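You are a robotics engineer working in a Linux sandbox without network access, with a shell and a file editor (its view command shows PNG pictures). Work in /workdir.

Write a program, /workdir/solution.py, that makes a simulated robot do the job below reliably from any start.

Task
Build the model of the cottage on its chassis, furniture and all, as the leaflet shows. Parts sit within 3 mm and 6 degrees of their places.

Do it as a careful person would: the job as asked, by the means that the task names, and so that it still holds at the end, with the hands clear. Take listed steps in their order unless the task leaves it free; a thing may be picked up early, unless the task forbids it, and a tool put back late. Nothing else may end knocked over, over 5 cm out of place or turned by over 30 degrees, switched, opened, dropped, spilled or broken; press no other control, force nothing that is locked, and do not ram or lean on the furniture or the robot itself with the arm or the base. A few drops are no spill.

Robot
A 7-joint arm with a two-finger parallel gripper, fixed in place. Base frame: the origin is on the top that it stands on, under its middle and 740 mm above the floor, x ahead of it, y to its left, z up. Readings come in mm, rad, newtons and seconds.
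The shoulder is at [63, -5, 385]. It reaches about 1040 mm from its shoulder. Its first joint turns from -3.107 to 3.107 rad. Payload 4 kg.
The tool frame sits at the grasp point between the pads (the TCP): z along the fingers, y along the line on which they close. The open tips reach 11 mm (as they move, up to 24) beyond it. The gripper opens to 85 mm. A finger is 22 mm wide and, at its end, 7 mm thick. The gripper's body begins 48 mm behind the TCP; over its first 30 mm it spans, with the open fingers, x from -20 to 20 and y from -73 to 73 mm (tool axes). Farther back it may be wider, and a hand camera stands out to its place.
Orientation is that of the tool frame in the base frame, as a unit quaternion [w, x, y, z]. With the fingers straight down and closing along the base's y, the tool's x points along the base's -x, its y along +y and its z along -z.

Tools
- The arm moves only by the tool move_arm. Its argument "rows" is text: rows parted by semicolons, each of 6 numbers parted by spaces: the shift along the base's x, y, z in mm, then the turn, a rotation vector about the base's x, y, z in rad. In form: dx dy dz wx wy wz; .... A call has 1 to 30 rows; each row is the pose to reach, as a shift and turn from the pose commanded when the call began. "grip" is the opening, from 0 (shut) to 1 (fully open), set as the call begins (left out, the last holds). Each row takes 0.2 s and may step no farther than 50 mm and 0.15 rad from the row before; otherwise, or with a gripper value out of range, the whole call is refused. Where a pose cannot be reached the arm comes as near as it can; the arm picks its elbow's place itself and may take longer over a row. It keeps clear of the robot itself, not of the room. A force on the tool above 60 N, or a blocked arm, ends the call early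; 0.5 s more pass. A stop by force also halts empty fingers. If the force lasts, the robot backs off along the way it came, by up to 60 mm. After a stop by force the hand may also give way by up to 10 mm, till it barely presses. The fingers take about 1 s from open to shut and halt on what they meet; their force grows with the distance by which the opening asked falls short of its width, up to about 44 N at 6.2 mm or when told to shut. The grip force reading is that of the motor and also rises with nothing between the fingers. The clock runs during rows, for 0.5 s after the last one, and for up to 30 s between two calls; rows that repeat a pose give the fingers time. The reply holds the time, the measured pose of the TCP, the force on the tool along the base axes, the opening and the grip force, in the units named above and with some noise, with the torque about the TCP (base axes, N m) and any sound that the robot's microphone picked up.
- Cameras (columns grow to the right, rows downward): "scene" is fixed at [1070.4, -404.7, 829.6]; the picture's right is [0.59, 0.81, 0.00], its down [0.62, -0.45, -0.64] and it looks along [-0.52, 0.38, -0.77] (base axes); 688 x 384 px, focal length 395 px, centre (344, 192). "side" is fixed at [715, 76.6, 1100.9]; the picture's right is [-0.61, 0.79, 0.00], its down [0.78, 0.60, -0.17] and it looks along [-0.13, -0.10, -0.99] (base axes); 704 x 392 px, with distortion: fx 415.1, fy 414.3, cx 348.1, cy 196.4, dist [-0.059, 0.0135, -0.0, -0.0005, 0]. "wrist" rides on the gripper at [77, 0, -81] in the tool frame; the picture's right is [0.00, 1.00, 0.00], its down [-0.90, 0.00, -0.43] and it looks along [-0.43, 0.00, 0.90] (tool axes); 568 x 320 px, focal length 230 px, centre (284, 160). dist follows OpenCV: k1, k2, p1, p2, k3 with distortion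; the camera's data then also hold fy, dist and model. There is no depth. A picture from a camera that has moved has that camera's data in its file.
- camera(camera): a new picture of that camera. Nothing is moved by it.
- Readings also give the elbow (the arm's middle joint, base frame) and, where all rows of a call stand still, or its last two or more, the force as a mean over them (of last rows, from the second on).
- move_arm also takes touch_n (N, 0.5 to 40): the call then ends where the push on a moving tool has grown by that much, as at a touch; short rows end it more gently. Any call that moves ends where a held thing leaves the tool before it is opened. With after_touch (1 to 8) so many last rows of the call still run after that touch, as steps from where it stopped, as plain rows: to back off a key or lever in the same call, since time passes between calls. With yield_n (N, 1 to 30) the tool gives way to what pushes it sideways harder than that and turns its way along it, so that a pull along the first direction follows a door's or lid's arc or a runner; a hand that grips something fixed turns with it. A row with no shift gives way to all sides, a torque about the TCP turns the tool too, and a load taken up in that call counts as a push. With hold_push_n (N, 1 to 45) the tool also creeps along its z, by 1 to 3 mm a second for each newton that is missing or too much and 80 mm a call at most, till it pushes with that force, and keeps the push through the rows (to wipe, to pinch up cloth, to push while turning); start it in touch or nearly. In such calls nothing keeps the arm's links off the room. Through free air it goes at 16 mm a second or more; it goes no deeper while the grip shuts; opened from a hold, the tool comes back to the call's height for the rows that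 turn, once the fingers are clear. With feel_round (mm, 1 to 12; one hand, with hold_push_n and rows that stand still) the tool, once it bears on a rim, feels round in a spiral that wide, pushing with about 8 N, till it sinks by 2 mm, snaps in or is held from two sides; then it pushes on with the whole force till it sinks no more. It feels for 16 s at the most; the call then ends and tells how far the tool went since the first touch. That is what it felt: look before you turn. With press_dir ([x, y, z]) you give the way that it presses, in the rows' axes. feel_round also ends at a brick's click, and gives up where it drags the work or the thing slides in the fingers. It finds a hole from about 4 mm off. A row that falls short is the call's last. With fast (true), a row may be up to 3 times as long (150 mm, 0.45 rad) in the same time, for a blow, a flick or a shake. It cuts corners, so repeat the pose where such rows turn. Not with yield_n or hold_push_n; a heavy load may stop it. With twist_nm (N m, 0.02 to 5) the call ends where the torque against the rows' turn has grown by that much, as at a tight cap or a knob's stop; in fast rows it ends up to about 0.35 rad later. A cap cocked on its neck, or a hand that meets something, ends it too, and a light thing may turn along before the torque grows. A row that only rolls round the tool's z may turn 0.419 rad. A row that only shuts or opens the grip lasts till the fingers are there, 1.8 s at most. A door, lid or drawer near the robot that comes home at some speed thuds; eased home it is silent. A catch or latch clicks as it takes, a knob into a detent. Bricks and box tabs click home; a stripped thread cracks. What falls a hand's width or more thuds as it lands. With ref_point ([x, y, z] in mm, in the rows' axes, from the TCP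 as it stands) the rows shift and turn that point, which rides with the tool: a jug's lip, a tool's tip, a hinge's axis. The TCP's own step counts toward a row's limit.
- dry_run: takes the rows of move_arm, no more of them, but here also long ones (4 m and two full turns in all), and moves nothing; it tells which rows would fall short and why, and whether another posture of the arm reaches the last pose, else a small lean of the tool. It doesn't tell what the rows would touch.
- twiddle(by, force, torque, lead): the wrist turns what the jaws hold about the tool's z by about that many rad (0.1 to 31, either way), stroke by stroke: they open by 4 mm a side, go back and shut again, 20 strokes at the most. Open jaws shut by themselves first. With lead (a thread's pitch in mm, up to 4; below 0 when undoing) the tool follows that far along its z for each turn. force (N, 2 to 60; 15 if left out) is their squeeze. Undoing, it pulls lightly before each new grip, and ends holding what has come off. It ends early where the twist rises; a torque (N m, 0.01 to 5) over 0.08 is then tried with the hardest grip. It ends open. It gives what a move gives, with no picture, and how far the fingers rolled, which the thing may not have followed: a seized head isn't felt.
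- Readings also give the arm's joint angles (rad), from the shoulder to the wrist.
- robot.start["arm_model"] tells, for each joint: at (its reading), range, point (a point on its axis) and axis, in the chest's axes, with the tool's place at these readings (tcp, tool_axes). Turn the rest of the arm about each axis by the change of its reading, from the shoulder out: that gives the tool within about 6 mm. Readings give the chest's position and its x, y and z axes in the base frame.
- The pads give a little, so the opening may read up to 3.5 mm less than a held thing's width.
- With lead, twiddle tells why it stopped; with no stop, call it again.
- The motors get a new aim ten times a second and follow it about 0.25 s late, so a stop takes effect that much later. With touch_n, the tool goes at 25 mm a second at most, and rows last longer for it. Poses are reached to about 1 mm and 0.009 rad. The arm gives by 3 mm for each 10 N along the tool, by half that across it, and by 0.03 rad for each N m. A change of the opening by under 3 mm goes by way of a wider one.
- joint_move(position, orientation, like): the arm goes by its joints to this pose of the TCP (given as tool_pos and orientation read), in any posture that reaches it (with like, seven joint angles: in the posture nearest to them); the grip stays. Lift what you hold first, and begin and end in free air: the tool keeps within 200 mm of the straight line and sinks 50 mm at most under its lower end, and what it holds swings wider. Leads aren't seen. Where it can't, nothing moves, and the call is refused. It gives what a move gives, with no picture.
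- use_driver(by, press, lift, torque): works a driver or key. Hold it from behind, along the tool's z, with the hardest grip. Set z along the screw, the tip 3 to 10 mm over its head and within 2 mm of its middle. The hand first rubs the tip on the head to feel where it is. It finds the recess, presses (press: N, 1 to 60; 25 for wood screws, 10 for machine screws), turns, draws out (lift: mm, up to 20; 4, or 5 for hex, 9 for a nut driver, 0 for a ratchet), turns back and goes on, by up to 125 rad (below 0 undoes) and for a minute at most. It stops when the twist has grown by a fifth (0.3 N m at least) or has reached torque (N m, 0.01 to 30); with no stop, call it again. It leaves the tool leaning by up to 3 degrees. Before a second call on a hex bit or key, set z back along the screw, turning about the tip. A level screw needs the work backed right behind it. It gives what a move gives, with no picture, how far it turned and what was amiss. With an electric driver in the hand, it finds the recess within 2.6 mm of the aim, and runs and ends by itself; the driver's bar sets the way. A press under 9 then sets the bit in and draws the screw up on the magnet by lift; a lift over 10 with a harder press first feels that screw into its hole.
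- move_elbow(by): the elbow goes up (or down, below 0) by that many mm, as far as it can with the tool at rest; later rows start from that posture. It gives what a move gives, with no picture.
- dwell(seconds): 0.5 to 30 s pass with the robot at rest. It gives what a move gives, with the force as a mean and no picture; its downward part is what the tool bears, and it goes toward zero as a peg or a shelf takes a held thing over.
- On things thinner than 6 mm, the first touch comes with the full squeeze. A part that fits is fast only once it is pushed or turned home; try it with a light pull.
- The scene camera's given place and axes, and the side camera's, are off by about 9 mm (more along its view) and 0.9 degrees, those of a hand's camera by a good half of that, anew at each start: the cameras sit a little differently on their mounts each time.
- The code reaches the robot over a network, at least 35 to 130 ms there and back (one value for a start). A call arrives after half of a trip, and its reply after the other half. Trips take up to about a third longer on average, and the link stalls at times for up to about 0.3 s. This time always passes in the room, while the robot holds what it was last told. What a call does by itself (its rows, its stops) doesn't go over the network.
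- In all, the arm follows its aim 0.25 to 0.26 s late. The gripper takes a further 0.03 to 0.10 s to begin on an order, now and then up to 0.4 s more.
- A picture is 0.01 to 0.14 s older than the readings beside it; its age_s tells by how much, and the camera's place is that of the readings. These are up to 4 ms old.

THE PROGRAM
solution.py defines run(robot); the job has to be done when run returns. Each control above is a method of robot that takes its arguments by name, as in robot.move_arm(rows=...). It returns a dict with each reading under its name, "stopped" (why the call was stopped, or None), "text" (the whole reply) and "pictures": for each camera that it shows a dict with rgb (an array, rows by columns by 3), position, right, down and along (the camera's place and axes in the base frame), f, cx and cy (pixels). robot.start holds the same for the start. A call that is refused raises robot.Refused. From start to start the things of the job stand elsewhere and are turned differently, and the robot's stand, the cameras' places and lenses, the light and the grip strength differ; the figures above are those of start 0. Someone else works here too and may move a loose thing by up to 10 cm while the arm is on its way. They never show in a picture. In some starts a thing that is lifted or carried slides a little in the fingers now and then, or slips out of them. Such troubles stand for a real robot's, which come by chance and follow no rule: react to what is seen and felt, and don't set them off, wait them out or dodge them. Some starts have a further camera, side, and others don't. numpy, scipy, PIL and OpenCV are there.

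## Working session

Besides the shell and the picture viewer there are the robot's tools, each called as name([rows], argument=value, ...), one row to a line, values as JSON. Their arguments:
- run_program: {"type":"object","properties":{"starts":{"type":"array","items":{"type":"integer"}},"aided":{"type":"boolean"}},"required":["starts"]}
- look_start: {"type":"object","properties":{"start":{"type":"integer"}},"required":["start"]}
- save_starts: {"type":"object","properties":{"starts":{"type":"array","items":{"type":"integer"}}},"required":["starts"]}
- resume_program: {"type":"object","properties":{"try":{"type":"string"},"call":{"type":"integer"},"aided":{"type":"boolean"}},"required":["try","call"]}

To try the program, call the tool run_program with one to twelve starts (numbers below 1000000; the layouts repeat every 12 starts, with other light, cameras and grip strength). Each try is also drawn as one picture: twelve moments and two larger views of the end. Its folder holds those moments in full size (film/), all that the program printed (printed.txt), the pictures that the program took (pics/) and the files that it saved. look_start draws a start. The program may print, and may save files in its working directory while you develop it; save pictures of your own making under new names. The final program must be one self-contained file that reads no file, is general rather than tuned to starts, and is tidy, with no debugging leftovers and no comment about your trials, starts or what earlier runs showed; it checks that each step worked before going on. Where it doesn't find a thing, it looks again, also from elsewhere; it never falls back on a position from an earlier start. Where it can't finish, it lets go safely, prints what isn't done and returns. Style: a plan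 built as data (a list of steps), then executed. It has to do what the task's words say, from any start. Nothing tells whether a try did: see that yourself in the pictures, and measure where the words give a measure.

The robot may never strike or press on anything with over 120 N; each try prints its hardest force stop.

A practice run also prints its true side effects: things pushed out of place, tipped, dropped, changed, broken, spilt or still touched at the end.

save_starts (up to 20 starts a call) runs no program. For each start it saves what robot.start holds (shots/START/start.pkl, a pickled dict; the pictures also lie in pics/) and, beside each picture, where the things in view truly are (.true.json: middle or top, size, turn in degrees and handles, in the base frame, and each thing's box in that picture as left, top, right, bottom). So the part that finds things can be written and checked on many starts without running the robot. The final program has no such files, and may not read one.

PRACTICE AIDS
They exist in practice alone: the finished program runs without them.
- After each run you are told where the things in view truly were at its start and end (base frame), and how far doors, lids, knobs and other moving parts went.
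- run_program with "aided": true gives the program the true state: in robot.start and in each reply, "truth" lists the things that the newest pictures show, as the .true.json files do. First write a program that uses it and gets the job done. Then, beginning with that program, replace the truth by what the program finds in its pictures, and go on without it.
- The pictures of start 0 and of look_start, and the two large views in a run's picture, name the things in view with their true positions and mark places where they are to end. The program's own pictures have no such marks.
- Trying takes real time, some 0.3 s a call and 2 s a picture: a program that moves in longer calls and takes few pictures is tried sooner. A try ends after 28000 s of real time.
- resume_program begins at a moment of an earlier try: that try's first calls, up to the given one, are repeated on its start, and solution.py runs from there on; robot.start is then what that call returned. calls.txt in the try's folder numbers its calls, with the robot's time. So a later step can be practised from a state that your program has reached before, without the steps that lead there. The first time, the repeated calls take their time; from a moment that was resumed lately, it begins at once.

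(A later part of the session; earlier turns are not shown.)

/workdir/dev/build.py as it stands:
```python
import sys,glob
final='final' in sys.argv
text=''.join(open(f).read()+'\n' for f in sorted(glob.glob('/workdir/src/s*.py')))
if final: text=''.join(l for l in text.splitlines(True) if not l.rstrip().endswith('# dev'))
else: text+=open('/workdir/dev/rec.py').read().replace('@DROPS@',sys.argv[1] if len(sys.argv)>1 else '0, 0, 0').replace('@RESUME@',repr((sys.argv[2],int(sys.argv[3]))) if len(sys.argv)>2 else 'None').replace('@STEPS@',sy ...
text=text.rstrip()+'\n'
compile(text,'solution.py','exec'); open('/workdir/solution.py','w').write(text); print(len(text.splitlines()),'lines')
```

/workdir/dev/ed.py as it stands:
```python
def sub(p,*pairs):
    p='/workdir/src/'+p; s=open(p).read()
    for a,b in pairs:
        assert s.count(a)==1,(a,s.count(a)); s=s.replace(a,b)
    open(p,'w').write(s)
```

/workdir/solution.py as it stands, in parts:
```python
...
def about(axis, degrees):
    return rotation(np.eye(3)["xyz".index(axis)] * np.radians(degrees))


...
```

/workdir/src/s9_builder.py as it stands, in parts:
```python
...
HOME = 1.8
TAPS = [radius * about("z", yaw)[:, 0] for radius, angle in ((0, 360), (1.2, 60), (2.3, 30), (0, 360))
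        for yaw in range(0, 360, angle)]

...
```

```bash
cd /workdir && python - <<'E'
exec(open('/workdir/dev/ed.py').read())
sub('s9_builder.py',('''TAPS = [radius * about("z", yaw)[:, 0] for radius, angle in ((0, 360), (1.2, 60), (2.3, 30), (0, 360))
        for yaw in range(0, 360, angle)]''','''TAP_RINGS = [(0, [0]), (1.2, range(0, 360, 60)), (1.3, range(30, 360, 60)), (2.3, range(0, 360, 30)), (0, [0])]
TAPS = [radius * about("z", yaw)[:, 0] for radius, yaws in TAP_RINGS for yaw in yaws]'''))
E
python dev/build.py final && grep -n "trace\|# dev\|truth\|keep_state\|checkpoint\|give_up\|RESUME\|open(" solution.py; sed -n 1,440p solution.py
```

```text
2319 lines
import collections
import contextlib
import copy
import functools
import heapq
import itertools
from dataclasses import dataclass, field, replace

import cv2
import numpy as np
from scipy import fft, ndimage
from scipy.spatial import ConvexHull
from scipy.spatial.transform import Rotation


class Trouble(Exception):
    """A step did not work out; the message says how."""


class Stuck(Trouble):
    """There is no use in trying the step again as things stand."""


# ---------------------------------------------------------------- poses (4 x 4, mm)

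def pose(xyz=(0, 0, 0), rot=None):
    T = np.eye(4)
    T[:3, 3] = xyz
    if rot is not None:
        T[:3, :3] = rot
    return T


def rotation(vector):
    return cv2.Rodrigues(np.asarray(vector, float))[0]


def rotvec(R):
    return Rotation.from_matrix(R[:3, :3]).as_rotvec()


def about(axis, degrees):
    return rotation(np.eye(3)["xyz".index(axis)] * np.radians(degrees))


def flat(x, y, z=0.0, yaw=0.0):
    return pose((x, y, z), about("z", yaw))


def inverse(T):
    return np.linalg.inv(T)


def apply(T, points):
    return np.asarray(points, float) @ T[:3, :3].T + T[:3, 3]


def shifted(T, by):
    return pose(T[:3, 3] + by, T[:3, :3])


def raised(T, by):
    return shifted(T, (0, 0, by))


def at_height(T, z):
    return raised(T, z - T[2, 3])


def nudge(six):
    return pose(six[:3], rotation(six[3:]))


def yaw_of(T):
    return np.degrees(np.arctan2(T[1, 0], T[0, 0]))


def wrap(degrees):
    return (degrees + 180) % 360 - 180


def gap(A, B):
    """Distance (mm) and angle (degrees) between two poses."""
    return np.linalg.norm(A[:3, 3] - B[:3, 3]), np.degrees(np.linalg.norm(rotvec(A[:3, :3] @ B[:3, :3].T)))


def unit(v):
    return v / (np.linalg.norm(v, axis=-1, keepdims=True) + 1e-12)



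# ---------------------------------------------------------------- shapes: unions of convex solids

class Solid:
    """A convex outline in (y, z), anticlockwise, drawn out along x; faces may have paints of their own."""

    def __init__(self, x, outline, paint, **faces):
        outline = np.array(outline, float)
        n = len(outline)
        self.corners = np.array([[end, y, z] for end in x for y, z in outline])
        along = unit(np.roll(outline, -1, 0) - outline)
        self.normals = np.vstack([np.c_[np.zeros(n), along[:, 1], -along[:, 0]], [[-1, 0, 0], [1, 0, 0]]])
        self.offsets = np.r_[(self.normals[:n] * self.corners[:n]).sum(1), -x[0], x[1]]
        self.edges = [e for i in range(n) for e in ((i, (i + 1) % n), (n + i, n + (i + 1) % n), (i, n + i))]
        sides = {"top": (0, 0, 1), "front": (0, -1, 0), "back": (0, 1, 0)}
        self.paints = [next((faces[k] for k, d in sides.items() if k in faces and normal @ d > 0.7), paint)
                       for normal in self.normals]

    def moved(self, T):
        other = copy.copy(self)
        other.corners, other.normals = apply(T, self.corners), self.normals @ T[:3, :3].T
        other.offsets = self.offsets + other.normals @ T[:3, 3]
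        return other


def box(x, y, z, paint="other", **faces):
    x, y = [(-v, v) if np.isscalar(v) else v for v in (x, y)]
    return Solid(x, [(y[0], z[0]), (y[1], z[0]), (y[1], z[1]), (y[0], z[1])], paint, **faces)


def drum(radius, z):
    """An eight-sided solid round the z axis."""
    corners = [about("z", 22.5 + 45 * k)[:2, 0] * radius / np.cos(np.pi / 8) for k in range(8)]
    return Solid(z, corners, "other").moved(pose(rot=about("y", -90)))


def gable(x, half, foot, eave, ridge):
    outline = [(-half, foot), (half, foot), (half, eave), (0, ridge), (-half, eave)]
    return Solid(x, outline, "other", top="tile")


def hollow(x, y, length, width, z, depth=10):
    """A pocket for a part of that length and width; only its mouth shows."""
    a, b = length / 2 + 0.3, width / 2 + 0.3
    pocket = box((x - a, x + a), (y - b, y + b), (z - depth, z + 0.02), "hole")
    pocket.edges = [edge for edge in pocket.edges if pocket.corners[list(edge), 2].min() > z]
    return pocket


def unseen(solid):
    """A solid that is in the way, but too thin to be told by its edges."""
    solid.edges = []
    return solid


class Shape:
    def __init__(self, *solids, spacing=4.0):
        self.solids = solids
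        self.spacing = spacing
        width = max(len(s.offsets) for s in solids)
        picks = [np.minimum(np.arange(width), len(s.offsets) - 1) for s in solids]
        self.normals = np.stack([s.normals[k] for s, k in zip(solids, picks)], 1).astype(np.float32)
        self.offsets = np.stack([s.offsets[k] for s, k in zip(solids, picks)], 1).astype(np.float32)
        self.paints = np.append(np.stack([np.array(s.paints)[k] for s, k in zip(solids, picks)], 1), "outside")
        self.pockets = np.array([set(s.paints) == {"hole"} for s in solids])
        self.corners = np.vstack([s.corners for s in solids])
        self.low, self.high = self.corners.min(0), self.corners.max(0)
        self.middle = (self.low + self.high) / 2
        self.radius = np.linalg.norm(self.high - self.low) / 2
        first = np.cumsum([0] + [len(s.corners) for s in solids])
        ends, shares = [], []
        for base, solid in zip(first, solids):
            for i, j in solid.edges:
                count = int(np.linalg.norm(solid.corners[i] - solid.corners[j]) / spacing - 0.2)
                ends += [(base + i, base + j)] * count
                shares += [(k + 1) / (count + 1) for k in range(count)]
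        self.ends, self.shares = np.array(ends), np.array(shares)[:, None]
        a, b = self.corners[self.ends[:, 0]], self.corners[self.ends[:, 1]]
        self.points, self.tangents = a + (b - a) * self.shares, unit(b - a)
        self.cloud = np.vstack([self.corners, self.points])
        self.inner = np.vstack([s.corners * share + s.corners.mean(0) * (1 - share) for s in solids for share in (0.2, 0.6)])

    def along_normals(self, vectors):
        return (self.normals.reshape(-1, 3) @ np.float32(vectors).T).reshape(*self.offsets.shape, len(vectors))

    def cast(self, eye, rays):
        """Depth and face (-1 for none) that each ray from the eye meets first."""
        rate = self.along_normals(rays) + np.float32(1e-12)
        t = (self.offsets - self.normals @ np.float32(eye))[..., None] / rate
        entering = np.where(rate < 0, t, -np.inf)
        enter = entering.max(0)
        enter[(enter > np.where(rate > 0, t, np.inf).min(0)) | (enter < 0)] = np.inf
        solid, each = enter.argmin(0), np.arange(len(rays))
        depth = enter[solid, each]
        return depth, np.where(np.isfinite(depth), entering[:, solid, each].argmax(0) * len(self.solids) + solid, -1)

    def distance(self, points):
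        """A lower bound on how far each point is outside the shape (below 0: inside)."""
        each = (self.along_normals(points) - self.offsets[..., None]).max(0)
        return np.maximum(each[~self.pockets].min(0), -each[self.pockets].min(0, initial=np.inf))

    def same_face(self, a, b):
        planes = np.vstack([np.c_[self.normals.reshape(-1, 3), self.offsets.ravel() / 10], np.zeros(4)])
        return (self.paints[a] == self.paints[b]) & (np.abs(planes[a] - planes[b]).max(1) < 0.05)

    def clear_edges(self, eye, focal):
        """The edge points that the eye sees with no other edge close by, and the paints on their two sides."""
        reach = np.linalg.norm(self.points - eye, axis=1)
        rays = (self.points - eye) / reach[:, None]
        seen = np.flatnonzero(self.cast(eye, rays)[0] > reach - 0.3)
        side = unit(np.cross(rays[seen], self.tangents[seen])) / focal
        far_a, near_a, near_b, far_b = [self.cast(eye, rays[seen] + k * side)[1] for k in (-2.2, -0.5, 0.5, 2.2)]
        clear = ~self.same_face(near_a, near_b) & self.same_face(far_a, near_a) & self.same_face(near_b, far_b)
        return seen[clear], self.paints[near_a[clear]], self.paints[near_b[clear]]


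@dataclass(eq=False)
class Body:
    """A shape at a pose."""
    shape: Shape
    pose: np.ndarray

    def middle(self):
        return apply(self.pose, self.shape.middle)

    def cloud(self):
        return apply(self.pose, self.shape.cloud)

    def bounds(self):
        corners = apply(self.pose, self.shape.corners)
        return corners.min(0), corners.max(0)

    def local(self, points):
        return (points - self.pose[:3, 3]) @ self.pose[:3, :3]

    def distance(self, points):
        local = self.local(points)
        rough = functools.reduce(np.maximum, np.maximum(self.shape.low - local, local - self.shape.high).T)
        near = rough < 30
        rough[near] = self.shape.distance(local[near])
        return rough

    def clearance(self, other):
        apart = max(*(self.bounds[0] - other.bounds[1]), *(other.bounds[0] - self.bounds[1]))
        return apart if apart > 30 else min(self.distance(other.cloud).min(), other.distance(self.cloud).min())

    def hides(self, eye, points):
        """Which of the points this body hides from the eye."""
        reach = np.linalg.norm(points - eye, axis=1)
        rays, way = (points - eye) / reach[:, None], self.middle - eye
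        hidden = (way @ way - (rays @ way) ** 2 < self.shape.radius ** 2) & (rays @ way - self.shape.radius < reach)
        if hidden.any():
            hidden[hidden] = self.shape.cast(self.local(eye), rays[hidden] @ self.pose[:3, :3])[0] < reach[hidden] - 0.7
        return hidden


@functools.lru_cache(maxsize=8)
def joined(shape, *bodies):
    """A shape together with bodies that are placed in its frame, less the hollows that they fill."""
    kept = [solid for solid, pocket in zip(shape.solids, shape.pockets)
            if not pocket or all(body.distance(solid.corners).max() > 1 for body in bodies)]
    more = [solid.moved(body.pose) for body in bodies for solid in body.shape.solids]
    return Shape(*kept, *more, spacing=5) if more else shape


def room(movers, bodies):
    """The least clearance between any of the moving bodies and the table or any other body."""
    lowest = min(mover.bounds[0][2] for mover in movers)
    return min([lowest] + [mover.clearance(body) for mover in movers for body in bodies])


def ground(points, bodies):
    """The height of the highest surface under each point."""
    heights = np.arange(0.25, points[:, 2].max(), 0.5)
    columns = points[:, None] * (1, 1, 0) + heights[:, None] * (0, 0, 1)
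    solid = np.any([body.distance(columns.reshape(-1, 3)) < 0 for body in bodies], axis=0).reshape(len(points), -1)
    return (solid * (heights + 0.25) * (heights < points[:, 2:])).max(1, initial=0)


# ---------------------------------------------------------------- the kit (origins: middle of the underside)

DECK = 46.0
TAB = 10.0
FLOOR = DECK - TAB
SQUARE = [(1, 1), (1, -1), (-1, 1), (-1, -1)]


@dataclass(frozen=True)
class Grip:
    """Where the pads take a part: their middle, the height of their tips, the axis they close on, the width."""
    x: float
    y: float
    tips: float
    axis: str
    width: float
    cost: float = 0.0


@dataclass(frozen=True, eq=False)
class Kind:
    """A part's shape, its grips, how many turns of it look alike, and how clearly its edges show once it is in place."""
    shape: Shape
    grips: list
    symmetry: int = 1
    clarity: float = 1.0


def panel(tab, spans, paint="lime", **faces):
    faces = faces or {"front": "green", "back": "beige"}
    return Shape(box(tab / 2, 3, (0, TAB)), *[box(x, 3, (TAB, top), paint, **faces) for x, top in spans])


def panel_grips(top, *places):
    return [Grip(x, 0, max(top - bite, TAB + 6), "y", 6, 3 * rank + cost)
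            for rank, x in enumerate(places) for bite, cost in ((31, 0), (24, 4))]


BED = Kind(Shape(box(23.8, 18.8, (0, 22.8), "brown"), box((-23.8, -21), 18.8, (22.8, 36), "brown"),
                 box((-21, 23.6), 18.5, (22.8, 24.4), "blue"), box((-19.3, -10.2), (2.4, 16.8), (24.4, 27.7), "white"),
                 box((-19.3, -10.2), (-16.8, -2.4), (24.4, 27.7), "white"), spacing=3),
           [Grip(0, 0, 13.5, "y", 38), Grip(0, 0, 13.5, "x", 48, 4)])
KITCHEN = Kind(Shape(box(29, (-20, -2), (0, 33), "white"), box((11, 29), (-2, 20), (0, 33), "white"),
                     box((-29, 31), (-20, -1), (33, 35), "counter"), box((11.5, 31), (-1, 21), (33, 35), "counter"),
                     box((-12, 8), (-16.3, -1), (35, 35.1)), spacing=3),
               [Grip(-6, -10.5, 14, "y", 19), Grip(1, -10, 14, "x", 60, 4), Grip(19, 0.5, 14, "y", 41, 8)])
SOFA = Kind(Shape(box(22.7, 9.8, (0, 20.7), "orange"), box(22.7, (4.5, 9.8), (20.7, 32.3), "orange"),
                  *[box(x, (-9.8, 4.5), (20.7, 26.4), "orange") for x in ((18.6, 22.7), (-22.7, -18.6))], spacing=3),
            [Grip(0, 0, 13, "y", 20), Grip(0, 0, 13, "x", 46, 4)])
WINDOW = Kind(Shape(box(25.8, (-11.3, 1.3), (0, 37.7), "white", front="other"),
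                    box(20.3, (1.3, 9.2), (0, 37.7), "white"), box(25.8, (9.2, 12), (0, 29.5)), spacing=3),
              [Grip(0, 0.35, 14, "y", 23.3), Grip(0, -12, 16, "x", 52, 25)])
STAIR = Kind(Shape(box(14, 12, (0, 14), "brown"), box(14, (-4, 12), (14, 22), "brown"),
                   box(14, (4, 12), (22, 30), "brown"), spacing=3),
             [Grip(0, 0, 13, "x", 28)], clarity=0.65)
CHIMNEY = Kind(Shape(box(7, 7, (0, 34), "stone"), box(8.5, 8.5, (34, 38), "dark"), spacing=3),
               [Grip(0, 0, 18, "y", 17)], symmetry=4)
PORCH_ROOF = Kind(Shape(gable((-28, 28), 60, 6.5, 9.5, 28.5), box(16, 40, (0, 6.5))),
                  [Grip(0, y, 9, "x", 55, abs(y) / 4) for y in (0, 18, -18)], symmetry=2)
MAIN_ROOF = Kind(Shape(gable((-100, 100), 60, 7, 9, 28), box(88, 44, (0, 7)), box((-70, 30), 20, (15, 45), "other"),
                       gable((-72.3, 32.5), 22.8, 45, 47.3, 53.2), box((55, 77), 11, (20, 39), "dark"),
                       hollow(66, 0, 14, 14, 39), spacing=5),
                 [Grip(x, 0, 27, "y", 44, abs(x) / 5) for x in (0, 15, -20, -40)])
SOCKET = Shape(box(11, 11, (-8.5, 10.5), "dark"), hollow(0, 0, 14, 14, 10.5), unseen(box(30, 30, (-20, -1))), spacing=2)
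POST = Kind(Shape(box(5, 5, (0, 78), "brown"), spacing=3),
            [Grip(x, 0, tips, "y", 10, abs(x) / 2 + cost) for x in (0, 4, -4) for tips, cost in ((49, 0), (58, 4))], symmetry=4)
LONG_WALL = Kind(panel(150, [(95, 78)]), panel_grips(78, 0, 25, -25))
NOTCHED_WALL = Kind(panel(130, [((-95, -6), 78), ((-6, 36), 40), ((36, 95), 78)]), panel_grips(78, -22, -40, 52))
END_WALL = Kind(panel(60, [(44.5, 78)]), panel_grips(78, 0, 20, -20))
ENTRANCE_WALL = Kind(panel(50, [(44.5, 78)]), panel_grips(78, 0, 20, -20))
PARTITION = Kind(panel(40, [(44.5, 70)], "cream", top="cream"), panel_grips(70, 0, 20, -20))
RAILING = Kind(panel(56, [(39, 38)], "brown", top="brown"), panel_grips(38, 0, 15, -15), symmetry=2)

POCKETS = [(0, 48, 150, 6), (0, -48, 130, 6), (-92, 0, 6, 60), (-24, 0, 6, 40), (92, 0, 6, 50), (152, 0, 6, 56),
           (-59, 0, 48, 38), (54, 30, 46, 20), (15, -32, 58, 18), (35, -21, 18, 40),
           *[(131 + 21 * i, 46 * j, 10, 10) for i, j in SQUARE]]
TOW_BAR = [unseen(box((-138, -134), 2, (16, 43))),
           *[unseen(box((0, 46), 1.7, (31, 34.5))).moved(flat(-137, 0, 0, yaw)) for yaw in (36, -36)]]
CHASSIS = Shape(box((-147, 179), (-89.3, 73), (0, 16), top="gravel"), hollow(131, -71.3, 28, 24, 16, 7),
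                box((-100, 163), 57, (FLOOR, DECK), "wood"), *[hollow(*pocket, DECK) for pocket in POCKETS],
                *TOW_BAR)
ROBOT_STAND = Shape(box((-125, 124), (-130, 220), (72, 101)), box(80, 80, (0, 72)), box((-95, -25), (130, 200), (101, 900)),
                    box((5, 115), 55, (101, 330)), spacing=12)
BEHIND_BENCH = Shape(box(2000, (340, 2000), (0, 2000)), spacing=500)
PAGE = pose((0, 0, 2), about("x", 60))
LEAFLET = Shape(box(211, (0, 299), (-2, 0)).moved(PAGE), box((75, 197), (10, 72), (0, 0.1), "dark").moved(PAGE), spacing=8)
# The print on the leaflet's page, as blots: middle, half width, half height, darkness.
BLOTS = [(-80, 279, 125, 10, 1.0), (-132, 213, 52, 22, 1.8), (2, 212, 42, 22, 1.0), (138, 205, 34, 20, 0.8),
         (-134, 124, 32, 26, 1.3), (2, 124, 40, 24, 1.0), (138, 124, 32, 26, 1.4),
         (-134, 38, 34, 24, 1.0), (2, 45, 48, 30, 2.4), (136, 41, 68, 34, 2.8)]


@dataclass(frozen=True)
class Step:
    """One part: its stage in the leaflet, its place on the chassis (x, y, z, yaw), how deep it goes in there, how far
    aside it comes down, from where the hand looks past it, the holder that it waits in with its place there, and the
    socket to aim at where that is on a part with play."""
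    stage: int
    name: str
    kind: Kind
    place: tuple
    depth: float = TAB
    aside: tuple = (0, 0, 0)
    peek: tuple = (0, 0, 0)
    holder: str = ""
    slot: tuple = (0, 0)
    socket: Shape = None


PLAN = [
    Step(2, "sofa", SOFA, (54, 30, FLOOR, 0)),
    Step(2, "kitchen", KITCHEN, (15, -21, FLOOR, 0)),
    Step(2, "bed", BED, (-59, 0, FLOOR, 0)),
    Step(3, "entrance wall", ENTRANCE_WALL, (92, 0, FLOOR, 90), holder="rack", slot=(57, -25, 8)),
    Step(3, "end wall", END_WALL, (-92, 0, FLOOR, -90), holder="rack", slot=(-57, -25, 8)),
    Step(3, "partition", PARTITION, (-24, 0, FLOOR, 90), holder="rack", slot=(-57, -80, 8)),
    Step(4, "notched wall", NOTCHED_WALL, (0, -48, FLOOR, 0), aside=(0, -4, 0), holder="rack", slot=(0, 30, 8)),
    Step(4, "long wall", LONG_WALL, (0, 48, FLOOR, 180), aside=(0, 4, 0), holder="rack", slot=(0, 85, 8)),
    Step(5, "railing", RAILING, (152, 0, FLOOR, 90), holder="rack", slot=(57, -80, 8)),
    *[Step(5, f"post {n + 1}", POST, (131 + 21 * i, 46 * j, FLOOR, 0), aside=(0, 2 * j, 0), holder="post stand",
           slot=(22 * i, 22 * j, 8)) for n, (i, j) in enumerate(SQUARE)],
    Step(5, "window", WINDOW, (15, -53.15, FLOOR + 40, 0), depth=38),
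    Step(6, "porch roof", PORCH_ROOF, (131, 0, FLOOR + 71.5, 0), depth=6.5),
    Step(6, "main roof", MAIN_ROOF, (0, 0, FLOOR + 71.5, 0), depth=7, peek=(0, -130, 0)),
    Step(7, "steps", STAIR, (131, -71.3, 9, 0), depth=7, aside=(0, -3, 0)),
    Step(7, "chimney", CHIMNEY, (66, 0, FLOOR + 100, 0), socket=SOCKET),
]


def holder(name, half):
    """A wooden block with a slot for the foot of each part that waits in it."""
    feet = [(step.slot[:2], np.ptp(step.kind.shape.solids[0].corners, axis=0)[:2]) for step in PLAN if step.holder == name]
    return Shape(box(half, half, (0, 18), "wood"), *[hollow(*at, *size, 18) for at, size in feet], spacing=5)


HOLDERS = {"rack": (holder("rack", 105), 1), "post stand": (holder("post stand", 40), 4)}
SEARCH_ORDER = ["rack", "main roof", "post stand", "porch roof", "bed", "sofa", "steps", "window", "kitchen", "chimney"]


# ---------------------------------------------------------------- the hand (tool frame)

DOWN = np.diag([-1.0, 1.0, -1.0])
MOUNT = pose((77, 0, -82), about("y", -25.5) @ about("z", 90))


def tip_reach(opening):
    """How far the finger tips stand out beyond the TCP."""
    return np.sqrt(57.15 ** 2 - (opening / 2 - 5.4) ** 2) - 32.5


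@functools.lru_cache(maxsize=None)
def fingers(opening):
    a, tip = opening / 2, tip_reach(opening)
    crank = np.radians(33) - np.arcsin((a - 5.4) / 57.15)
    y, z = 37.5 + 32 * np.cos(crank), 32 * np.sin(crank) - 83
    links = np.array([(8, -93), (y, z - 7), (y, z + 4), (a + 32, tip - 47), (a + 13, tip - 39), (a + 2, tip - 39)])
    right = [box(11, (a, a + 7.5), (tip - 38, tip)),
             Solid((-13.5, 13.5), [(a + 2, tip - 50), (a + 31, tip - 57), (a + 31, tip - 45), (a + 10, tip - 16)], "other"),
             Solid((-20, 20), links[ConvexHull(links).vertices], "other")]
    return Shape(*right, *[solid.moved(flat(0, 0, 0, 180)) for solid in right], spacing=6)


@functools.lru_cache(maxsize=None)
def hand(opening):
    return Shape(*fingers(opening).solids, box(20, 45, (-78, -48)), drum(44, (-310, -78)),
                 box((40, 102), 17, (-115, -68)), box((-77, -37), 22, (-132, -78)), box((40, 102), 50, (-178, -128)),
                 spacing=9)
```

```bash
cd /workdir && sed -n 440,1085p solution.py | cut -c1-200 | head -c 29000
```

```text
# ---------------------------------------------------------------- pictures

def camera_pose(picture):
    axes = np.array([picture["right"], picture["down"], picture["along"]], float).T
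    return pose(picture["position"], Rotation.from_matrix(axes).as_matrix())


class Lens:
    """What all pictures of one camera share: how it sits on its mount, and its colour cast."""

    def __init__(self, mount):
        self.mount = mount
        self.cast = np.zeros(3)


class View:
    """A picture with the pose of what carried the camera, and the parts of the robot that were in front of it."""

    def __init__(self, picture, lens, carrier, cover):
        self.lens, self.carrier, self.covers = lens, carrier, []
        self.focal, self.centre = picture["f"], np.array([picture["cx"], picture["cy"]], float)
        self.light = ((np.asarray(picture["rgb"]) / 255.0) ** 2.2).astype(np.float32)
        self.size = np.array(self.light.shape[1::-1])
        self.free = np.ones(self.light.shape[:2], np.uint8)
        self.cover(cover)

    def cover(self, body):
        self.covers.append(body)
        self.blot(self.free, body)

    @property
    def pose(self):
        return self.carrier @ self.lens.mount

    @property
    def eye(self):
        return self.pose[:3, 3]

    def all_rays(self):
        grid = np.stack(np.meshgrid(*[np.arange(n) + 0.5 for n in self.size]), -1)
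        return np.float32(self.rays(grid.reshape(-1, 2)).reshape(*self.free.shape, 3))

    def edge_planes(self):
        """For each pixel: the normal of the plane through the eye and the edge there, and that edge's strength."""
        smooth = cv2.GaussianBlur(np.log(self.light + 0.02), (0, 0), 0.7)
        gx, gy = cv2.Sobel(smooth, -1, 1, 0) / 8, cv2.Sobel(smooth, -1, 0, 1) / 8
        channel = (gx ** 2 + gy ** 2).argmax(2)[..., None]
        gx, gy = [np.take_along_axis(g, channel, 2)[..., 0] for g in (gx, gy)]
        x, y = np.meshgrid(*[(np.arange(n) + 0.5 - c) / self.focal for n, c in zip(self.size, self.centre)])
        power = gx ** 2 + gy ** 2
        return np.float32(unit(np.dstack([gx, gy, -gx * x - gy * y]) @ self.pose[:3, :3].T)), power / (power + 0.07 ** 2)

    def grain(self):
        """For each pixel: the doubled direction of a level edge there, as long as it is strong, and the sharpness."""
        normals, strength = self.edge_planes()
        steepness = (-self.all_rays()[..., 2]).clip(0)
        return (np.complex64((unit(normals[..., :2]) @ (1, 1j)) ** 2 * strength),
                np.float32((steepness * self.focal / self.eye[2]) ** 2))

    def warp(self, image, plane, cell, size):
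        """An image of this view's pixels, as it falls on a grid of cells in the x-y plane of a pose."""
        lens = np.array([[self.focal, 0, self.centre[0] - 0.5], [0, self.focal, self.centre[1] - 0.5], [0, 0, 1]])
        to_picture = lens @ (inverse(self.pose) @ plane)[:3, [0, 1, 3]] * (cell, cell, 1)
        return cv2.warpPerspective(image, to_picture, size, flags=cv2.INTER_LINEAR | cv2.WARP_INVERSE_MAP)

    def pixels(self, points):
        camera = self.pose
        q = (points - camera[:3, 3]) @ camera[:3, :3]
        return q[..., :2] / np.maximum(q[..., 2:], 1.0) * self.focal + self.centre

    def rays(self, uv):
        return unit(np.c_[(uv - self.centre) / self.focal, np.ones(len(uv))]) @ self.pose[:3, :3].T

    def blot(self, mask, body):
        """Clear the pixels of a mask that a body takes up, and a few around them."""
        for solid in body.shape.solids:
            outline = cv2.convexHull(self.pixels(apply(body.pose, solid.corners)).clip(-9e3, 9e3).astype(np.int32))
            cv2.fillConvexPoly(mask, outline, 0)
            cv2.polylines(mask, [outline], True, 0, 4)

    def inside(self, uv, margin=5):
        return ((uv > margin) & (uv < self.size - margin)).all(-1)

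    def shows(self, points):
        uv = self.pixels(points)
        return self.inside(uv) & (lookup(self.free, uv) > 0)


def lookup(image, uv):
    u, v = [np.clip(uv[..., i], 0, image.shape[1 - i] - 1).astype(np.intp) for i in (0, 1)]
    return image[v, u]


@dataclass
class Edges:
    """Points on a shape's edges and where one view shows them, measured across the edge."""
    points: np.ndarray
    found: np.ndarray
    across: np.ndarray
    weight: np.ndarray


def find_edges(view, body, radius, others=()):
    shape, T = body.shape, body.pose
    picked, before, after = shape.clear_edges(body.local(view.eye), view.focal)
    points, tangents = apply(T, shape.points[picked]), shape.tangents[picked] @ T[:3, :3].T
    uv = view.pixels(points)
    along = view.pixels(points + tangents * shape.spacing / 2) - uv
    keep = view.inside(uv, radius + 3) & (np.linalg.norm(along, axis=1) > 0.6)
    side = np.cross(points - view.eye, tangents) * 2.5 / view.focal
    for other, sign in itertools.product([*view.covers, *others], (1, -1)):
        keep[keep] = ~other.hides(view.eye, (points + sign * side)[keep])
    brighter = ((before == "hole").astype(int) - (after == "hole"))[keep]
    points, uv, along = shape.points[picked][keep], uv[keep], along[keep]
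    across = unit(np.c_[-along[:, 1], along[:, 0]])
    if not len(points):
        return Edges(points, uv, across, np.zeros(0))
    offsets = np.arange(-radius - 1.5, radius + 1.51, 0.25)
    grid = uv[:, None] + offsets[:, None] * across[:, None] - 0.5
    profile = np.mean([cv2.remap(view.light, (grid + share * along[:, None]).astype(np.float32), None, cv2.INTER_LINEAR)
                       for share in (-0.7, -0.35, 0, 0.35, 0.7)], axis=0)
    change, offsets = profile[:, 6:] - profile[:, :-6], offsets[3:-3]
    step = np.linalg.norm(change, axis=2) * (change.sum(2) * brighter[:, None] >= 0)
    contrast = step / (np.linalg.norm(profile[:, 6:] + profile[:, :-6], axis=2) / 2 + 0.02)
    peak = np.zeros(step.shape, bool)
    peak[:, 1:-1] = (step[:, 1:-1] >= step[:, 2:]) & (step[:, 1:-1] > step[:, :-2])
    contrast = np.minimum(contrast, 0.6) * peak
    rows, best = np.arange(len(step)), (contrast * np.exp(-0.8 * (offsets / radius) ** 2)).argmax(1)
    crest = np.clip(step - 0.7 * step[rows, best, None], 0, None) * (np.abs(offsets - offsets[best, None]) < 1.1)
    offset = crest @ offsets / (crest.sum(1) + 1e-9)
    return Edges(points, uv + offset[:, None] * across, across, np.clip((contrast[rows, best] - 0.08) / 0.25, 0, 1))


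def misfit(view, edges, T, frame):
    """Pixel errors of the edges, and their rates for a nudge of the body (in a frame) and of the camera."""
    camera = view.pose
    points = apply(T, edges.points)
    q = apply(inverse(camera), points)
    error = ((view.pixels(points) - edges.found) * edges.across).sum(1)
    rate = np.c_[edges.across, -(edges.across * q[:, :2]).sum(1) / q[:, 2]] * view.focal / q[:, 2:]
    turned = rate @ camera[:3, :3].T @ frame[:3, :3]
    return error, np.c_[turned, np.cross(apply(inverse(frame), points), turned)], -np.c_[rate, np.cross(q, rate)]


def robust(error, edges, scale):
    return edges.weight ** 2 / (1 + (error / scale) ** 2) ** 2


def hits(error, edges):
    return edges.weight * np.exp(-(error / 0.8) ** 2)


ON_TABLE = (10, 10, 0, 0, 0, 10)


@dataclass
class Fit:
    """A fitted pose, the share of the expected edges that were found there, and how many were expected."""
    pose: np.ndarray
    share: float
    count: int


def fit(views, body, others=(), slack=ON_TABLE, frame=None, radii=(4, 2.5, 1.5)):
    """Move a body onto its edges in the views; slack is how far (mm, degrees) it may be off along a frame's axes."""
    frame = body.pose if frame is None else frame
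    spread = np.r_[slack[:3], np.radians(slack[3:])]
    T, moved = body.pose, np.zeros(6)
    for radius in radii:
        edges = [find_edges(view, Body(body.shape, T), radius, others) for view in views]
        for scale in (radius, radius / 2, radius / 3, radius / 3):
            normal, pull = np.eye(6), -moved
            for view, seen in zip(views, edges):
                error, rates, _ = misfit(view, seen, T, frame)
                weighted = (rates * spread).T * robust(error, seen, scale)
                normal, pull = normal + weighted @ (rates * spread), pull - weighted @ error
            moved = moved + np.linalg.solve(normal, pull)
            T = frame @ nudge(moved * spread) @ inverse(frame) @ body.pose
    found = np.concatenate([hits(misfit(view, seen, T, frame)[0], seen) for view, seen in zip(views, edges)])
    return Fit(T, found.sum() / (len(found) + 5), len(found))


def calibrate(views, shape, guesses):
    """Fit the camera's mount together with the pose of a body on the table, from a guess of it for each view."""
    lens, T = views[0].lens, flat(*guesses[0][:2, 3], 0, yaw_of(guesses[0]))
    spread = np.r_[100, 100, 0, 0, 0, 1, 10, 10, 10, 0.02, 0.02, 0.02]
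    for radius in (2.5, 2.5, 1.5, 1.5):
        edges = [find_edges(view, Body(shape, guess), radius) for view, guess in zip(views, guesses)]
        for scale in (50, 10, 2, 1, 0.5, 0.5):
            normal, pull = np.eye(12), np.zeros(12)
            for view, seen in zip(views, edges):
                error, *rates = misfit(view, seen, T, T)
                rates = np.hstack(rates) * spread
                weighted = rates.T * robust(error, seen, scale)
                normal, pull = normal + weighted @ rates, pull - weighted @ error
            change = np.linalg.solve(normal, pull) * spread
            T, lens.mount = T @ nudge(change[:6]), lens.mount @ nudge(change[6:])
        guesses = [T] * len(views)
    return fit(views, Body(shape, T), radii=(1.5,))


# ---------------------------------------------------------------- finding things by their paints and outlines

# Middle and spread of each paint in (warmth, greenness, brightness): logarithms, relative to the deck's wood.
PAINTS = {
    "table": ((-1.15, -0.10, -0.70), (0.15, 0.08, 0.42)),
    "wood": ((-0.02, 0.01, -0.50), (0.18, 0.08, 1.10)),
    "gravel": ((-0.55, -0.02, -0.50), (0.22, 0.08, 0.90)),
    "hole": ((-0.50, -0.10, -3.40), (1.20, 0.40, 1.30)),
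    "white": ((-0.97, -0.08, 0.20), (0.18, 0.08, 0.75)),
    "counter": ((0.05, 0.03, -1.70), (0.35, 0.10, 0.60)),
    "blue": ((-2.70, -0.14, -0.90), (0.50, 0.18, 0.80)),
    "brown": ((0.60, -0.05, -1.50), (0.35, 0.10, 1.10)),
    "orange": ((1.30, 0.09, -1.30), (0.40, 0.13, 1.10)),
    "tile": ((-0.24, -0.29, -2.00), (0.35, 0.10, 0.95)),
    "stone": ((-0.83, -0.07, -1.60), (0.28, 0.08, 0.85)),
    "dark": ((-1.10, -0.13, -2.80), (0.35, 0.12, 1.20)),
    "green": ((-0.65, 0.38, -2.00), (0.40, 0.22, 1.00)),
    "lime": ((-0.92, 0.36, -0.55), (0.22, 0.12, 0.80)),
    "beige": ((-0.38, 0.00, -0.10), (0.18, 0.08, 0.80)),
    "cream": ((-0.45, -0.01, -0.20), (0.24, 0.08, 0.85)),
}


def tones(light):
    red, green, blue = np.moveaxis(np.log(light + 0.003), -1, 0)
    return np.stack([red - blue, green - (red + blue) / 2, green], -1)


def balance(views, chassis):
    """Set a camera's colour cast from the bare deck of the porch."""
    points = apply(chassis, lattice(30, 10) * (0.5, 1, 0) + (125, 0, DECK))
    seen = [lookup(view.light, view.pixels(points[view.shows(points)])) for view in views]
    views[0].lens.cast = np.median(tones(np.vstack(seen)), axis=0)


def lattice(reach, step, axes=np.eye(3)[:2]):
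    ticks = np.arange(-reach, reach + 1e-6, step)
    return np.array(list(itertools.product(ticks, ticks))) @ axes


def likeness(view, names):
    """For each of these paints, how much each pixel of a view is like it, from 0 to 1."""
    tone = tones(view.light) - np.float32(view.lens.cast)
    return [np.exp(-0.5 * (((tone - middle) / spread) ** 2).sum(-1))
            for middle, spread in np.float32([PAINTS[name] for name in names])]


class Canvas:
    """A view as evidence for one shape, without the pixels that other bodies take up."""

    def __init__(self, view, shape, others=()):
        self.view = view
        self.names = sorted(set(shape.paints) & set(PAINTS))
        self.layer_of = np.array([self.names.index(paint) if paint in self.names else -1 for paint in shape.paints])
        self.free = view.free.copy()
        for body in others:
            view.blot(self.free, body)
        self.free[[0, -1]] = self.free[:, [0, -1]] = 0

    def layers(self):
        """For each paint, how much more a pixel is like it than like the table; last, how unlike all of them."""
        table, *likes = likeness(self.view, ["table", *self.names])
        inner = [2 * like / (like + table + 0.15) - 1 for like in likes]
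        return np.stack([*inner, -np.max(inner, axis=0)], -1)

    def shows(self, points):
        return lookup(self.free, self.view.pixels(points))

    def judge(self, body):
        """The evidence of the paints on the body and just around it, and the share of it that this view shows."""
        view = self.view
        corners = view.pixels(apply(body.pose, body.shape.corners))
        low, high = corners.min(0).clip(-50, view.size), corners.max(0).clip(0, view.size + 50)
        step = max(np.sqrt(np.prod(high - low) / 400), 1.0)
        grid = np.stack(np.meshgrid(*[np.arange(a - 2.5 * step, b + 2.5 * step, step) for a, b in zip(low, high)]), -1)
        uv = grid.reshape(-1, 2)
        rays = view.rays(uv)
        depth, face = body.shape.cast(body.local(view.eye), rays @ body.pose[:3, :3])
        layer = self.layer_of[face]
        hit = (face >= 0).reshape(grid.shape[:2]).astype(np.uint8)
        rim = (cv2.dilate(hit, np.ones((5, 5), np.uint8)) > hit).ravel()
        layer[rim], depth[rim] = len(self.names), np.linalg.norm(body.middle - view.eye)
        keep = layer >= 0
        weight = np.bincount(layer[keep])[layer[keep]] ** -0.25
        weight *= self.shows(view.eye + rays[keep] * depth[keep, None]) / max(weight.sum(), 1e-9)
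        return lookup(self.layers, uv[keep])[np.arange(len(weight)), layer[keep]] @ weight, weight.sum()


def agreement(canvases, body):
    """How well the paints agree with a body (-1 to 1), and how many times over the views show it."""
    evidence, shown = np.sum([canvas.judge(body) for canvas in canvases] + [(0, 0)], axis=0)
    return evidence / (shown + 0.3), shown


@dataclass
class Area:
    """A rectangle of the table: ranges along the x and y of a pose."""
    frame: np.ndarray
    xs: tuple
    ys: tuple

    def points(self, step, z):
        return apply(self.frame, [(x, y, z) for x in np.arange(*self.xs, step) for y in np.arange(*self.ys, step)])


def around(point, reach):
    return Area(flat(*point[:2]), (-reach, reach), (-reach, reach))


def grain_at_levels(canvases, frame, size, cell, levels):
    """The views' mean edge directions on level planes, in the cells of a grid that starts at the frame."""
    total = np.zeros((len(levels), size[1], size[0], 3), np.float32)
    for canvas in canvases:
        view = canvas.view
        grain, sharpness = view.grain
        turned = grain * np.complex64(np.exp(-2j * np.radians(yaw_of(frame))))
        layers = np.dstack([turned.real, turned.imag, np.ones_like(sharpness)]) * (sharpness * canvas.free)[..., None]
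        layers = cv2.GaussianBlur(layers, (0, 0), max(0.4 * cell * view.focal / view.eye[2], 0.7))
        for plan, z in zip(total, levels):
            plan += view.warp(layers, raised(frame, z), cell, size)
    return np.complex64((total[..., 0] + 1j * total[..., 1]) / (total[..., 2] + 0.1 * np.percentile(total[0, ..., 2], 90) + 1e-6))


def outlines(canvases, shape, rest, area, symmetry, count):
    """The poses in an area where the edges that a resting shape shows from above best follow those in the views."""
    rest = pose(-apply(rest, shape.middle) * (1, 1, 0)) @ rest
    picked = shape.clear_edges(apply(inverse(rest), (0, 0, 1e5)), 2e5)[0]
    points, tangents = apply(rest, shape.points[picked]), shape.tangents[picked] @ rest[:3, :3].T
    heading = unit(tangents[:, :2]) @ (1, 1j)
    lengthwise = (np.abs(heading.real) > np.abs(heading.imag)).astype(int)
    doubled = -heading ** 2 / np.bincount(lengthwise)[lengthwise] / 2
    radius = np.hypot(points[:, 0], points[:, 1]).max()
    cell = 1.5 + radius / 30
    tier = np.unique(np.round(points[:, 2] / cell / 1.5), return_inverse=True)[1]
    levels = np.bincount(tier, points[:, 2]) / np.bincount(tier)
    half = int(radius / cell) + 1
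    frame = area.frame @ pose((area.xs[0] - half * cell, area.ys[0] - half * cell, 0))
    across, down = [int((b - a) / cell) + 1 for a, b in (area.xs, area.ys)]
    size = tuple(fft.next_fast_len(n + 2 * half) for n in (across, down))
    spectra = fft.fft2(grain_at_levels(canvases, frame, size, cell, levels))
    yaws = np.linspace(0, 360 / symmetry, int(4.5 * radius / cell / symmetry) + 1, endpoint=False)
    scores = []
    for yaw in yaws:
        cells = np.round(points @ about("z", yaw)[:2].T / cell)
        in_x, in_y = [np.exp(np.complex64(2j * np.pi * np.outer(at, fft.fftfreq(n)))) for at, n in zip(cells.T, size)]
        in_x *= np.conj(doubled * np.exp(2j * np.radians(yaw)))[:, None]
        product = sum(spectrum * (in_y[tier == k].T @ in_x[tier == k]) for k, spectrum in enumerate(spectra))
        scores.append(fft.ifft2(product).real[half:half + down, half:half + across])
    scores = np.array(scores)
    spread = np.array([cv2.dilate(score, np.ones((5, 5), np.uint8)) for score in scores])
    peaks = np.argwhere(scores == functools.reduce(np.maximum, (np.roll(spread, by, 0) for by in range(-2, 3))))
    peaks = peaks[np.argsort(-scores[tuple(peaks.T)], kind="stable")[:count]]
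    return [(scores[k, j, i], frame @ flat((i + half) * cell, (j + half) * cell, 0, yaws[k]) @ rest) for k, j, i in peaks]


@dataclass
class Find:
    """A pose with how well the paints and the edges agree there, and how much else speaks against it."""
    pose: np.ndarray
    paints: float
    edges: float
    doubt: float = 0.0

    @property
    def score(self):
        return self.paints + self.edges - self.doubt


def best_views(canvases, body, count, spread=2):
    def cost(canvas):
        return np.linalg.norm(canvas.view.eye - body.middle) / (canvas.shows(body.cloud[::5]).mean() + 1e-3)
    ranked = sorted(canvases, key=cost)
    return [canvas for canvas in ranked[:count] if cost(canvas) < spread * cost(ranked[0])]


def settle(canvases, body, others, slack=ON_TABLE, enough=0.7):
    """Fit a roughly placed body to its edges, and rate the result; less, if it is not shown enough times over."""
    fitted = fit([canvas.view for canvas in canvases], body, others, slack, pose(body.middle), (5, 2.5, 1.5))
    paints, shown = agreement(canvases, Body(body.shape, fitted.pose))
    return Find(fitted.pose, paints, fitted.share * min(shown / enough, 1))


def search(views, shape, area, others=(), symmetry=1):
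    """The best matches for a shape that stands upright on the table somewhere in the area."""
    canvases = [Canvas(view, shape, others) for view in views]
    rough = []
    for score, T in outlines(canvases, shape, np.eye(4), area, symmetry, 30):
        body = Body(shape, T)
        if all(body.clearance(other) > -6 for other in others):
            near = best_views(canvases, body, 3)
            rough.append((2 * score + agreement(near, body)[0], near, body))
    finds = [settle(near, body, others) for _, near, body in sorted(rough, key=lambda item: -item[0])[:5]]
    return sorted(finds, key=lambda find: -find.score)


def follow_slide(view, part):
    """The pose of a held part if the hand's view shows that it has sunk or swivelled between the pads, else None."""
    tool, canvas = view.carrier, Canvas(view, part.shape)
    plumb = tool @ pose(rot=about("y", np.degrees(np.arctan2(-tool[2, 0], -tool[2, 2]))))

    def rated(drop, slack, radii):
        found = fit([view], Body(part.shape, shifted(part.pose, drop * plumb[:3, 2])), (), slack, plumb, radii)
        body = Body(part.shape, found.pose)
        edges = find_edges(view, body, 1.5)
        error, rates, _ = misfit(view, edges, body.pose, plumb)
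        telling = rates[:, 2] ** 2
        telling /= telling.sum() + 2 * telling.max(initial=1e-9)
        return found.share + hits(error, edges) @ telling + agreement([canvas], body)[0], body

    def sunk(body):
        return (body.middle - part.middle) @ plumb[:3, 2]

    def swivelled(body):
        return gap(body.pose, part.pose)[1]

    fits = [rated(0, (0.3, 0.5, 0.3, 0.3, 0.3, 0.3), (2, 1.5)), rated(0, (3, 0.5, 5, 0.3, 5, 0.3), (12, 6, 3, 1.5)),
            *[rated(drop, (1, 0.5, 2, 0.3, 4, 0.3), (5, 2.5, 1.5)) for drop in range(0, 21, 4)]]
    best, slid = max(fits, key=lambda item: item[0] - (sunk(item[1]) < -3))
    unmoved = max((score for score, body in fits if sunk(body) < 2.5 and swivelled(body) < 4), default=0)
    if best > unmoved + 0.2 and swivelled(slid) > 5:
        return slid.pose
    if best > unmoved + 0.2 and sunk(slid) > 3.5:
        return rated(sunk(slid), (0, 0, 3, 0, 0, 0), (2.5, 1.5))[1].pose
    return None


def match_print(view, poses, shifts):
    """Of these poses and shifts of the leaflet, how well its print correlates with the view at best, and where."""
    x, y = [grid.ravel() for grid in np.meshgrid(np.arange(-204, 205, 12.0), np.arange(6, 295, 12.0))]
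    model = -sum(dark * np.exp(-(((x - u) / a) ** 2 + ((y - v) / b) ** 2) ** 2) for u, v, a, b, dark in BLOTS)
    brightness = cv2.GaussianBlur(np.log(view.light[..., 1] + 0.01), (0, 0), 1.5)
    results = []
    for T in poses:
        uv = view.pixels(apply(T @ PAGE, np.c_[x, y, 0 * x]) + shifts[:, None])
        shown = view.inside(uv) & (lookup(view.free, uv) > 0)
        seen, meant = [unit((values - (values * shown).sum(1, keepdims=True) / (shown.sum(1, keepdims=True) + 1e-6)) * shown)
                       for values in (lookup(brightness, uv), model)]
        scores = (seen * meant).sum(1) * np.minimum(shown.mean(1) / 0.7, 1)
        results.append((scores.max(), shifted(T, shifts[scores.argmax()])))
    return max(results, key=lambda result: result[0])


# ---------------------------------------------------------------- finding a part that may lie any way up

LOOSE = (5, 5, 5, 8, 8, 8)
QUARTER_TURNS = Rotation.create_group("O").as_matrix()


def products(v, twice=1):
    """The six products of the components of vectors; with twice=2, as they count in a quadratic form."""
    return np.float32(np.concatenate([v * v, twice * v * np.roll(v, 1, -1)], -1))


class DeepCanvas(Canvas):
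    """A view as evidence for a shape that may lie on the other bodies, or in front of them."""

    def __init__(self, view, shape, others):
        super().__init__(view, shape)
        rays, faces = view.all_rays(), np.zeros(self.free.shape, np.float32)
        self.depth = np.full(self.free.shape, 1e4, np.float32)
        for n, body in enumerate(others):
            mask = np.ones_like(self.free)
            view.blot(mask, body)
            at = np.nonzero(mask == 0)
            depth, face = body.shape.cast(body.local(view.eye), rays[at] @ body.pose[:3, :3])
            faces[at] = np.where(depth < self.depth[at], 1000 * n + face + 1, faces[at])
            self.depth[at] = np.minimum(depth, self.depth[at])
        self.foreseen = cv2.morphologyEx(faces, cv2.MORPH_GRADIENT, np.ones((3, 3), np.uint8)) > 0

    def shows(self, points):
        ahead = np.linalg.norm(points - self.view.eye, axis=1) < lookup(self.depth, self.view.pixels(points)) + 3
        return super().shows(points) * ahead

    def new_edges(self, blur):
        """For each pixel a quadratic form of a direction, 1 along an edge and -1 across it, and a weight; edges count
        where no other body explains them, and most beside the shape's paints."""
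        normals, strength = self.view.edge_planes()
        painted = cv2.dilate(cv2.blur(-self.layers[..., -1], (3, 3)), np.ones((7, 7), np.uint8))
        strength *= ~self.foreseen * np.interp(painted, (-0.9, 0), (0.3, 1))
        weight = np.float32(self.free * np.where(self.foreseen, 0.3, 1))[..., None]
        forms = (products(np.cross(self.view.all_rays(), normals)) - products(normals)) * np.float32(strength)[..., None]
        return cv2.GaussianBlur(np.dstack([forms * weight, weight]), (0, 0), blur)


class EdgeField:
    """A block of space in cells, each with how well the views agree on an edge through it, for any direction."""

    def __init__(self, canvases, shape, others, spot, reach):
        self.shape, self.cell = shape, 1.5 + shape.radius / 45
        self.origin = np.r_[spot[:2] - reach, -2 * self.cell]
        count, levels = int(2 * reach / self.cell), int((180 + shape.radius / 4) / self.cell)
        self.places = np.float32(np.indices((levels, count, count))[::-1].transpose(1, 2, 3, 0) * self.cell + self.origin)
        total = np.zeros((levels, count, count, 7), np.float32)
        for canvas in canvases:
            view = canvas.view
            edges = canvas.new_edges(max(0.4 * self.cell * view.focal / np.linalg.norm(view.eye - spot * (1, 1, 0)), 0.6))
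            for layer, places in zip(total[:int((view.eye[2] - 60) / self.cell)], self.places):
                found, depth = [view.warp(image, pose(places[0, 0]), self.cell, (count, count)) for image in (edges, canvas.depth)]
                layer += found * (np.linalg.norm(places - np.float32(view.eye), axis=-1) < depth + 3)[..., None]
        self.forms = total[..., :6] / (total[..., 6:] + 0.8) * (total[..., 6:] / 2 - 0.4).clip(0, 1)
        self.forms[-1] = self.forms[:, [0, -1]] = self.forms[:, :, [0, -1]] = 0
        self.room = np.min([self.places[..., 2], *[body.distance(self.places.reshape(-1, 3)).reshape(total.shape[:3])
                                                   for body in others]], axis=0)
        self.forms[self.room < -self.cell] = (-0.5, -0.5, -0.5, 0, 0, 0)
        outer = np.flatnonzero(shape.distance(shape.points) > -0.1)
        picks = outer[np.linspace(0, len(outer) - 1, 70).astype(int)]
        self.points, self.tangents = np.float32(shape.points[picks] - shape.middle), np.float32(shape.tangents[picks])

    def along(self, points, tangents):
        """The mean evidence for sets of points with edges through them in these directions."""
        cells = ((points - np.float32(self.origin)) / np.float32(self.cell) + np.float32(0.5)).astype(np.int32)
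        index = np.ravel_multi_index(np.moveaxis(cells, -1, 0)[::-1], self.room.shape, mode="clip")
        return np.einsum("...k,...k", self.forms.reshape(-1, 6).take(index, 0), products(tangents, 2)).mean(-1)

    def rate(self, middles, turns, every=1):
        turns = np.ascontiguousarray(turns.swapaxes(-1, -2), np.float32)
        return self.along(np.float32(middles)[..., None, :] + self.points[::every] @ turns, self.tangents[::every] @ turns)

    def lines(self, count):
        """Points and directions of the clearest edges that run through free space."""
        strength = np.linalg.norm(self.forms, axis=-1) * (self.room > 2) * (self.room < min(2 * self.shape.radius, 85))
        peaks = np.r_[0, np.flatnonzero(strength >= ndimage.maximum_filter(strength, 5).clip(1e-6))]
        points = self.places.reshape(-1, 3)[peaks[np.argsort(-strength.ravel()[peaks])[:25 * count]]]
        k = np.arange(900) + 0.5
        ways = np.c_[np.sqrt(1 - (k / 900) ** 2)[:, None] * np.c_[np.cos(2.4 * k), np.sin(2.4 * k)], k / 900]
        steps = np.float32(np.linspace(-1, 1, 11)[:, None] * (3 + self.shape.radius / 3) * ways[:, None])
        scores = np.array([self.along(point + steps, ways[:, None]) for point in points])
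        best, found = scores.max(1), []
        for _ in range(min(count, len(points))):
            point, way = points[best.argmax()], ways[scores[best.argmax()].argmax()]
            found.append((point, way))
            best[np.linalg.norm(np.cross(points - point, way), axis=1) < 1.5 * self.cell] -= 0.08
            best[np.linalg.norm(points - point, axis=1) < self.shape.radius] -= 0.02
            best[(points == point).all(1)] = -np.inf
        return found

    def guesses(self):
        """Middles and turns that lay one of the shape's edges on one of the clearest lines, the best for each line."""
        def onto(way):
            return Rotation.align_vectors([way], [(0, 0, 1)])[0].as_matrix()
        rolls = np.array([about("z", roll) @ about("x", over) for roll in range(0, 360, 10) for over in (0, 180)])
        rolled = np.array([rolls @ onto(tangent).T for tangent in self.tangents]).reshape(-1, 3, 3)
        anchors = np.einsum("nij,nj->ni", rolled, self.points.repeat(len(rolls), 0))
        for point, way in self.lines(80):
            middles, turns = point - anchors @ onto(way).T, onto(way) @ rolled
            better = np.argsort(-self.rate(middles, turns, 3))[:300]
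            best = better[np.argsort(-self.rate(middles[better], turns[better]))[:4]]
            yield from zip(middles[best], turns[best])

    def climb(self, guesses):
        """Improve the guesses by small trial steps; gives scores with poses, the best first, with
```

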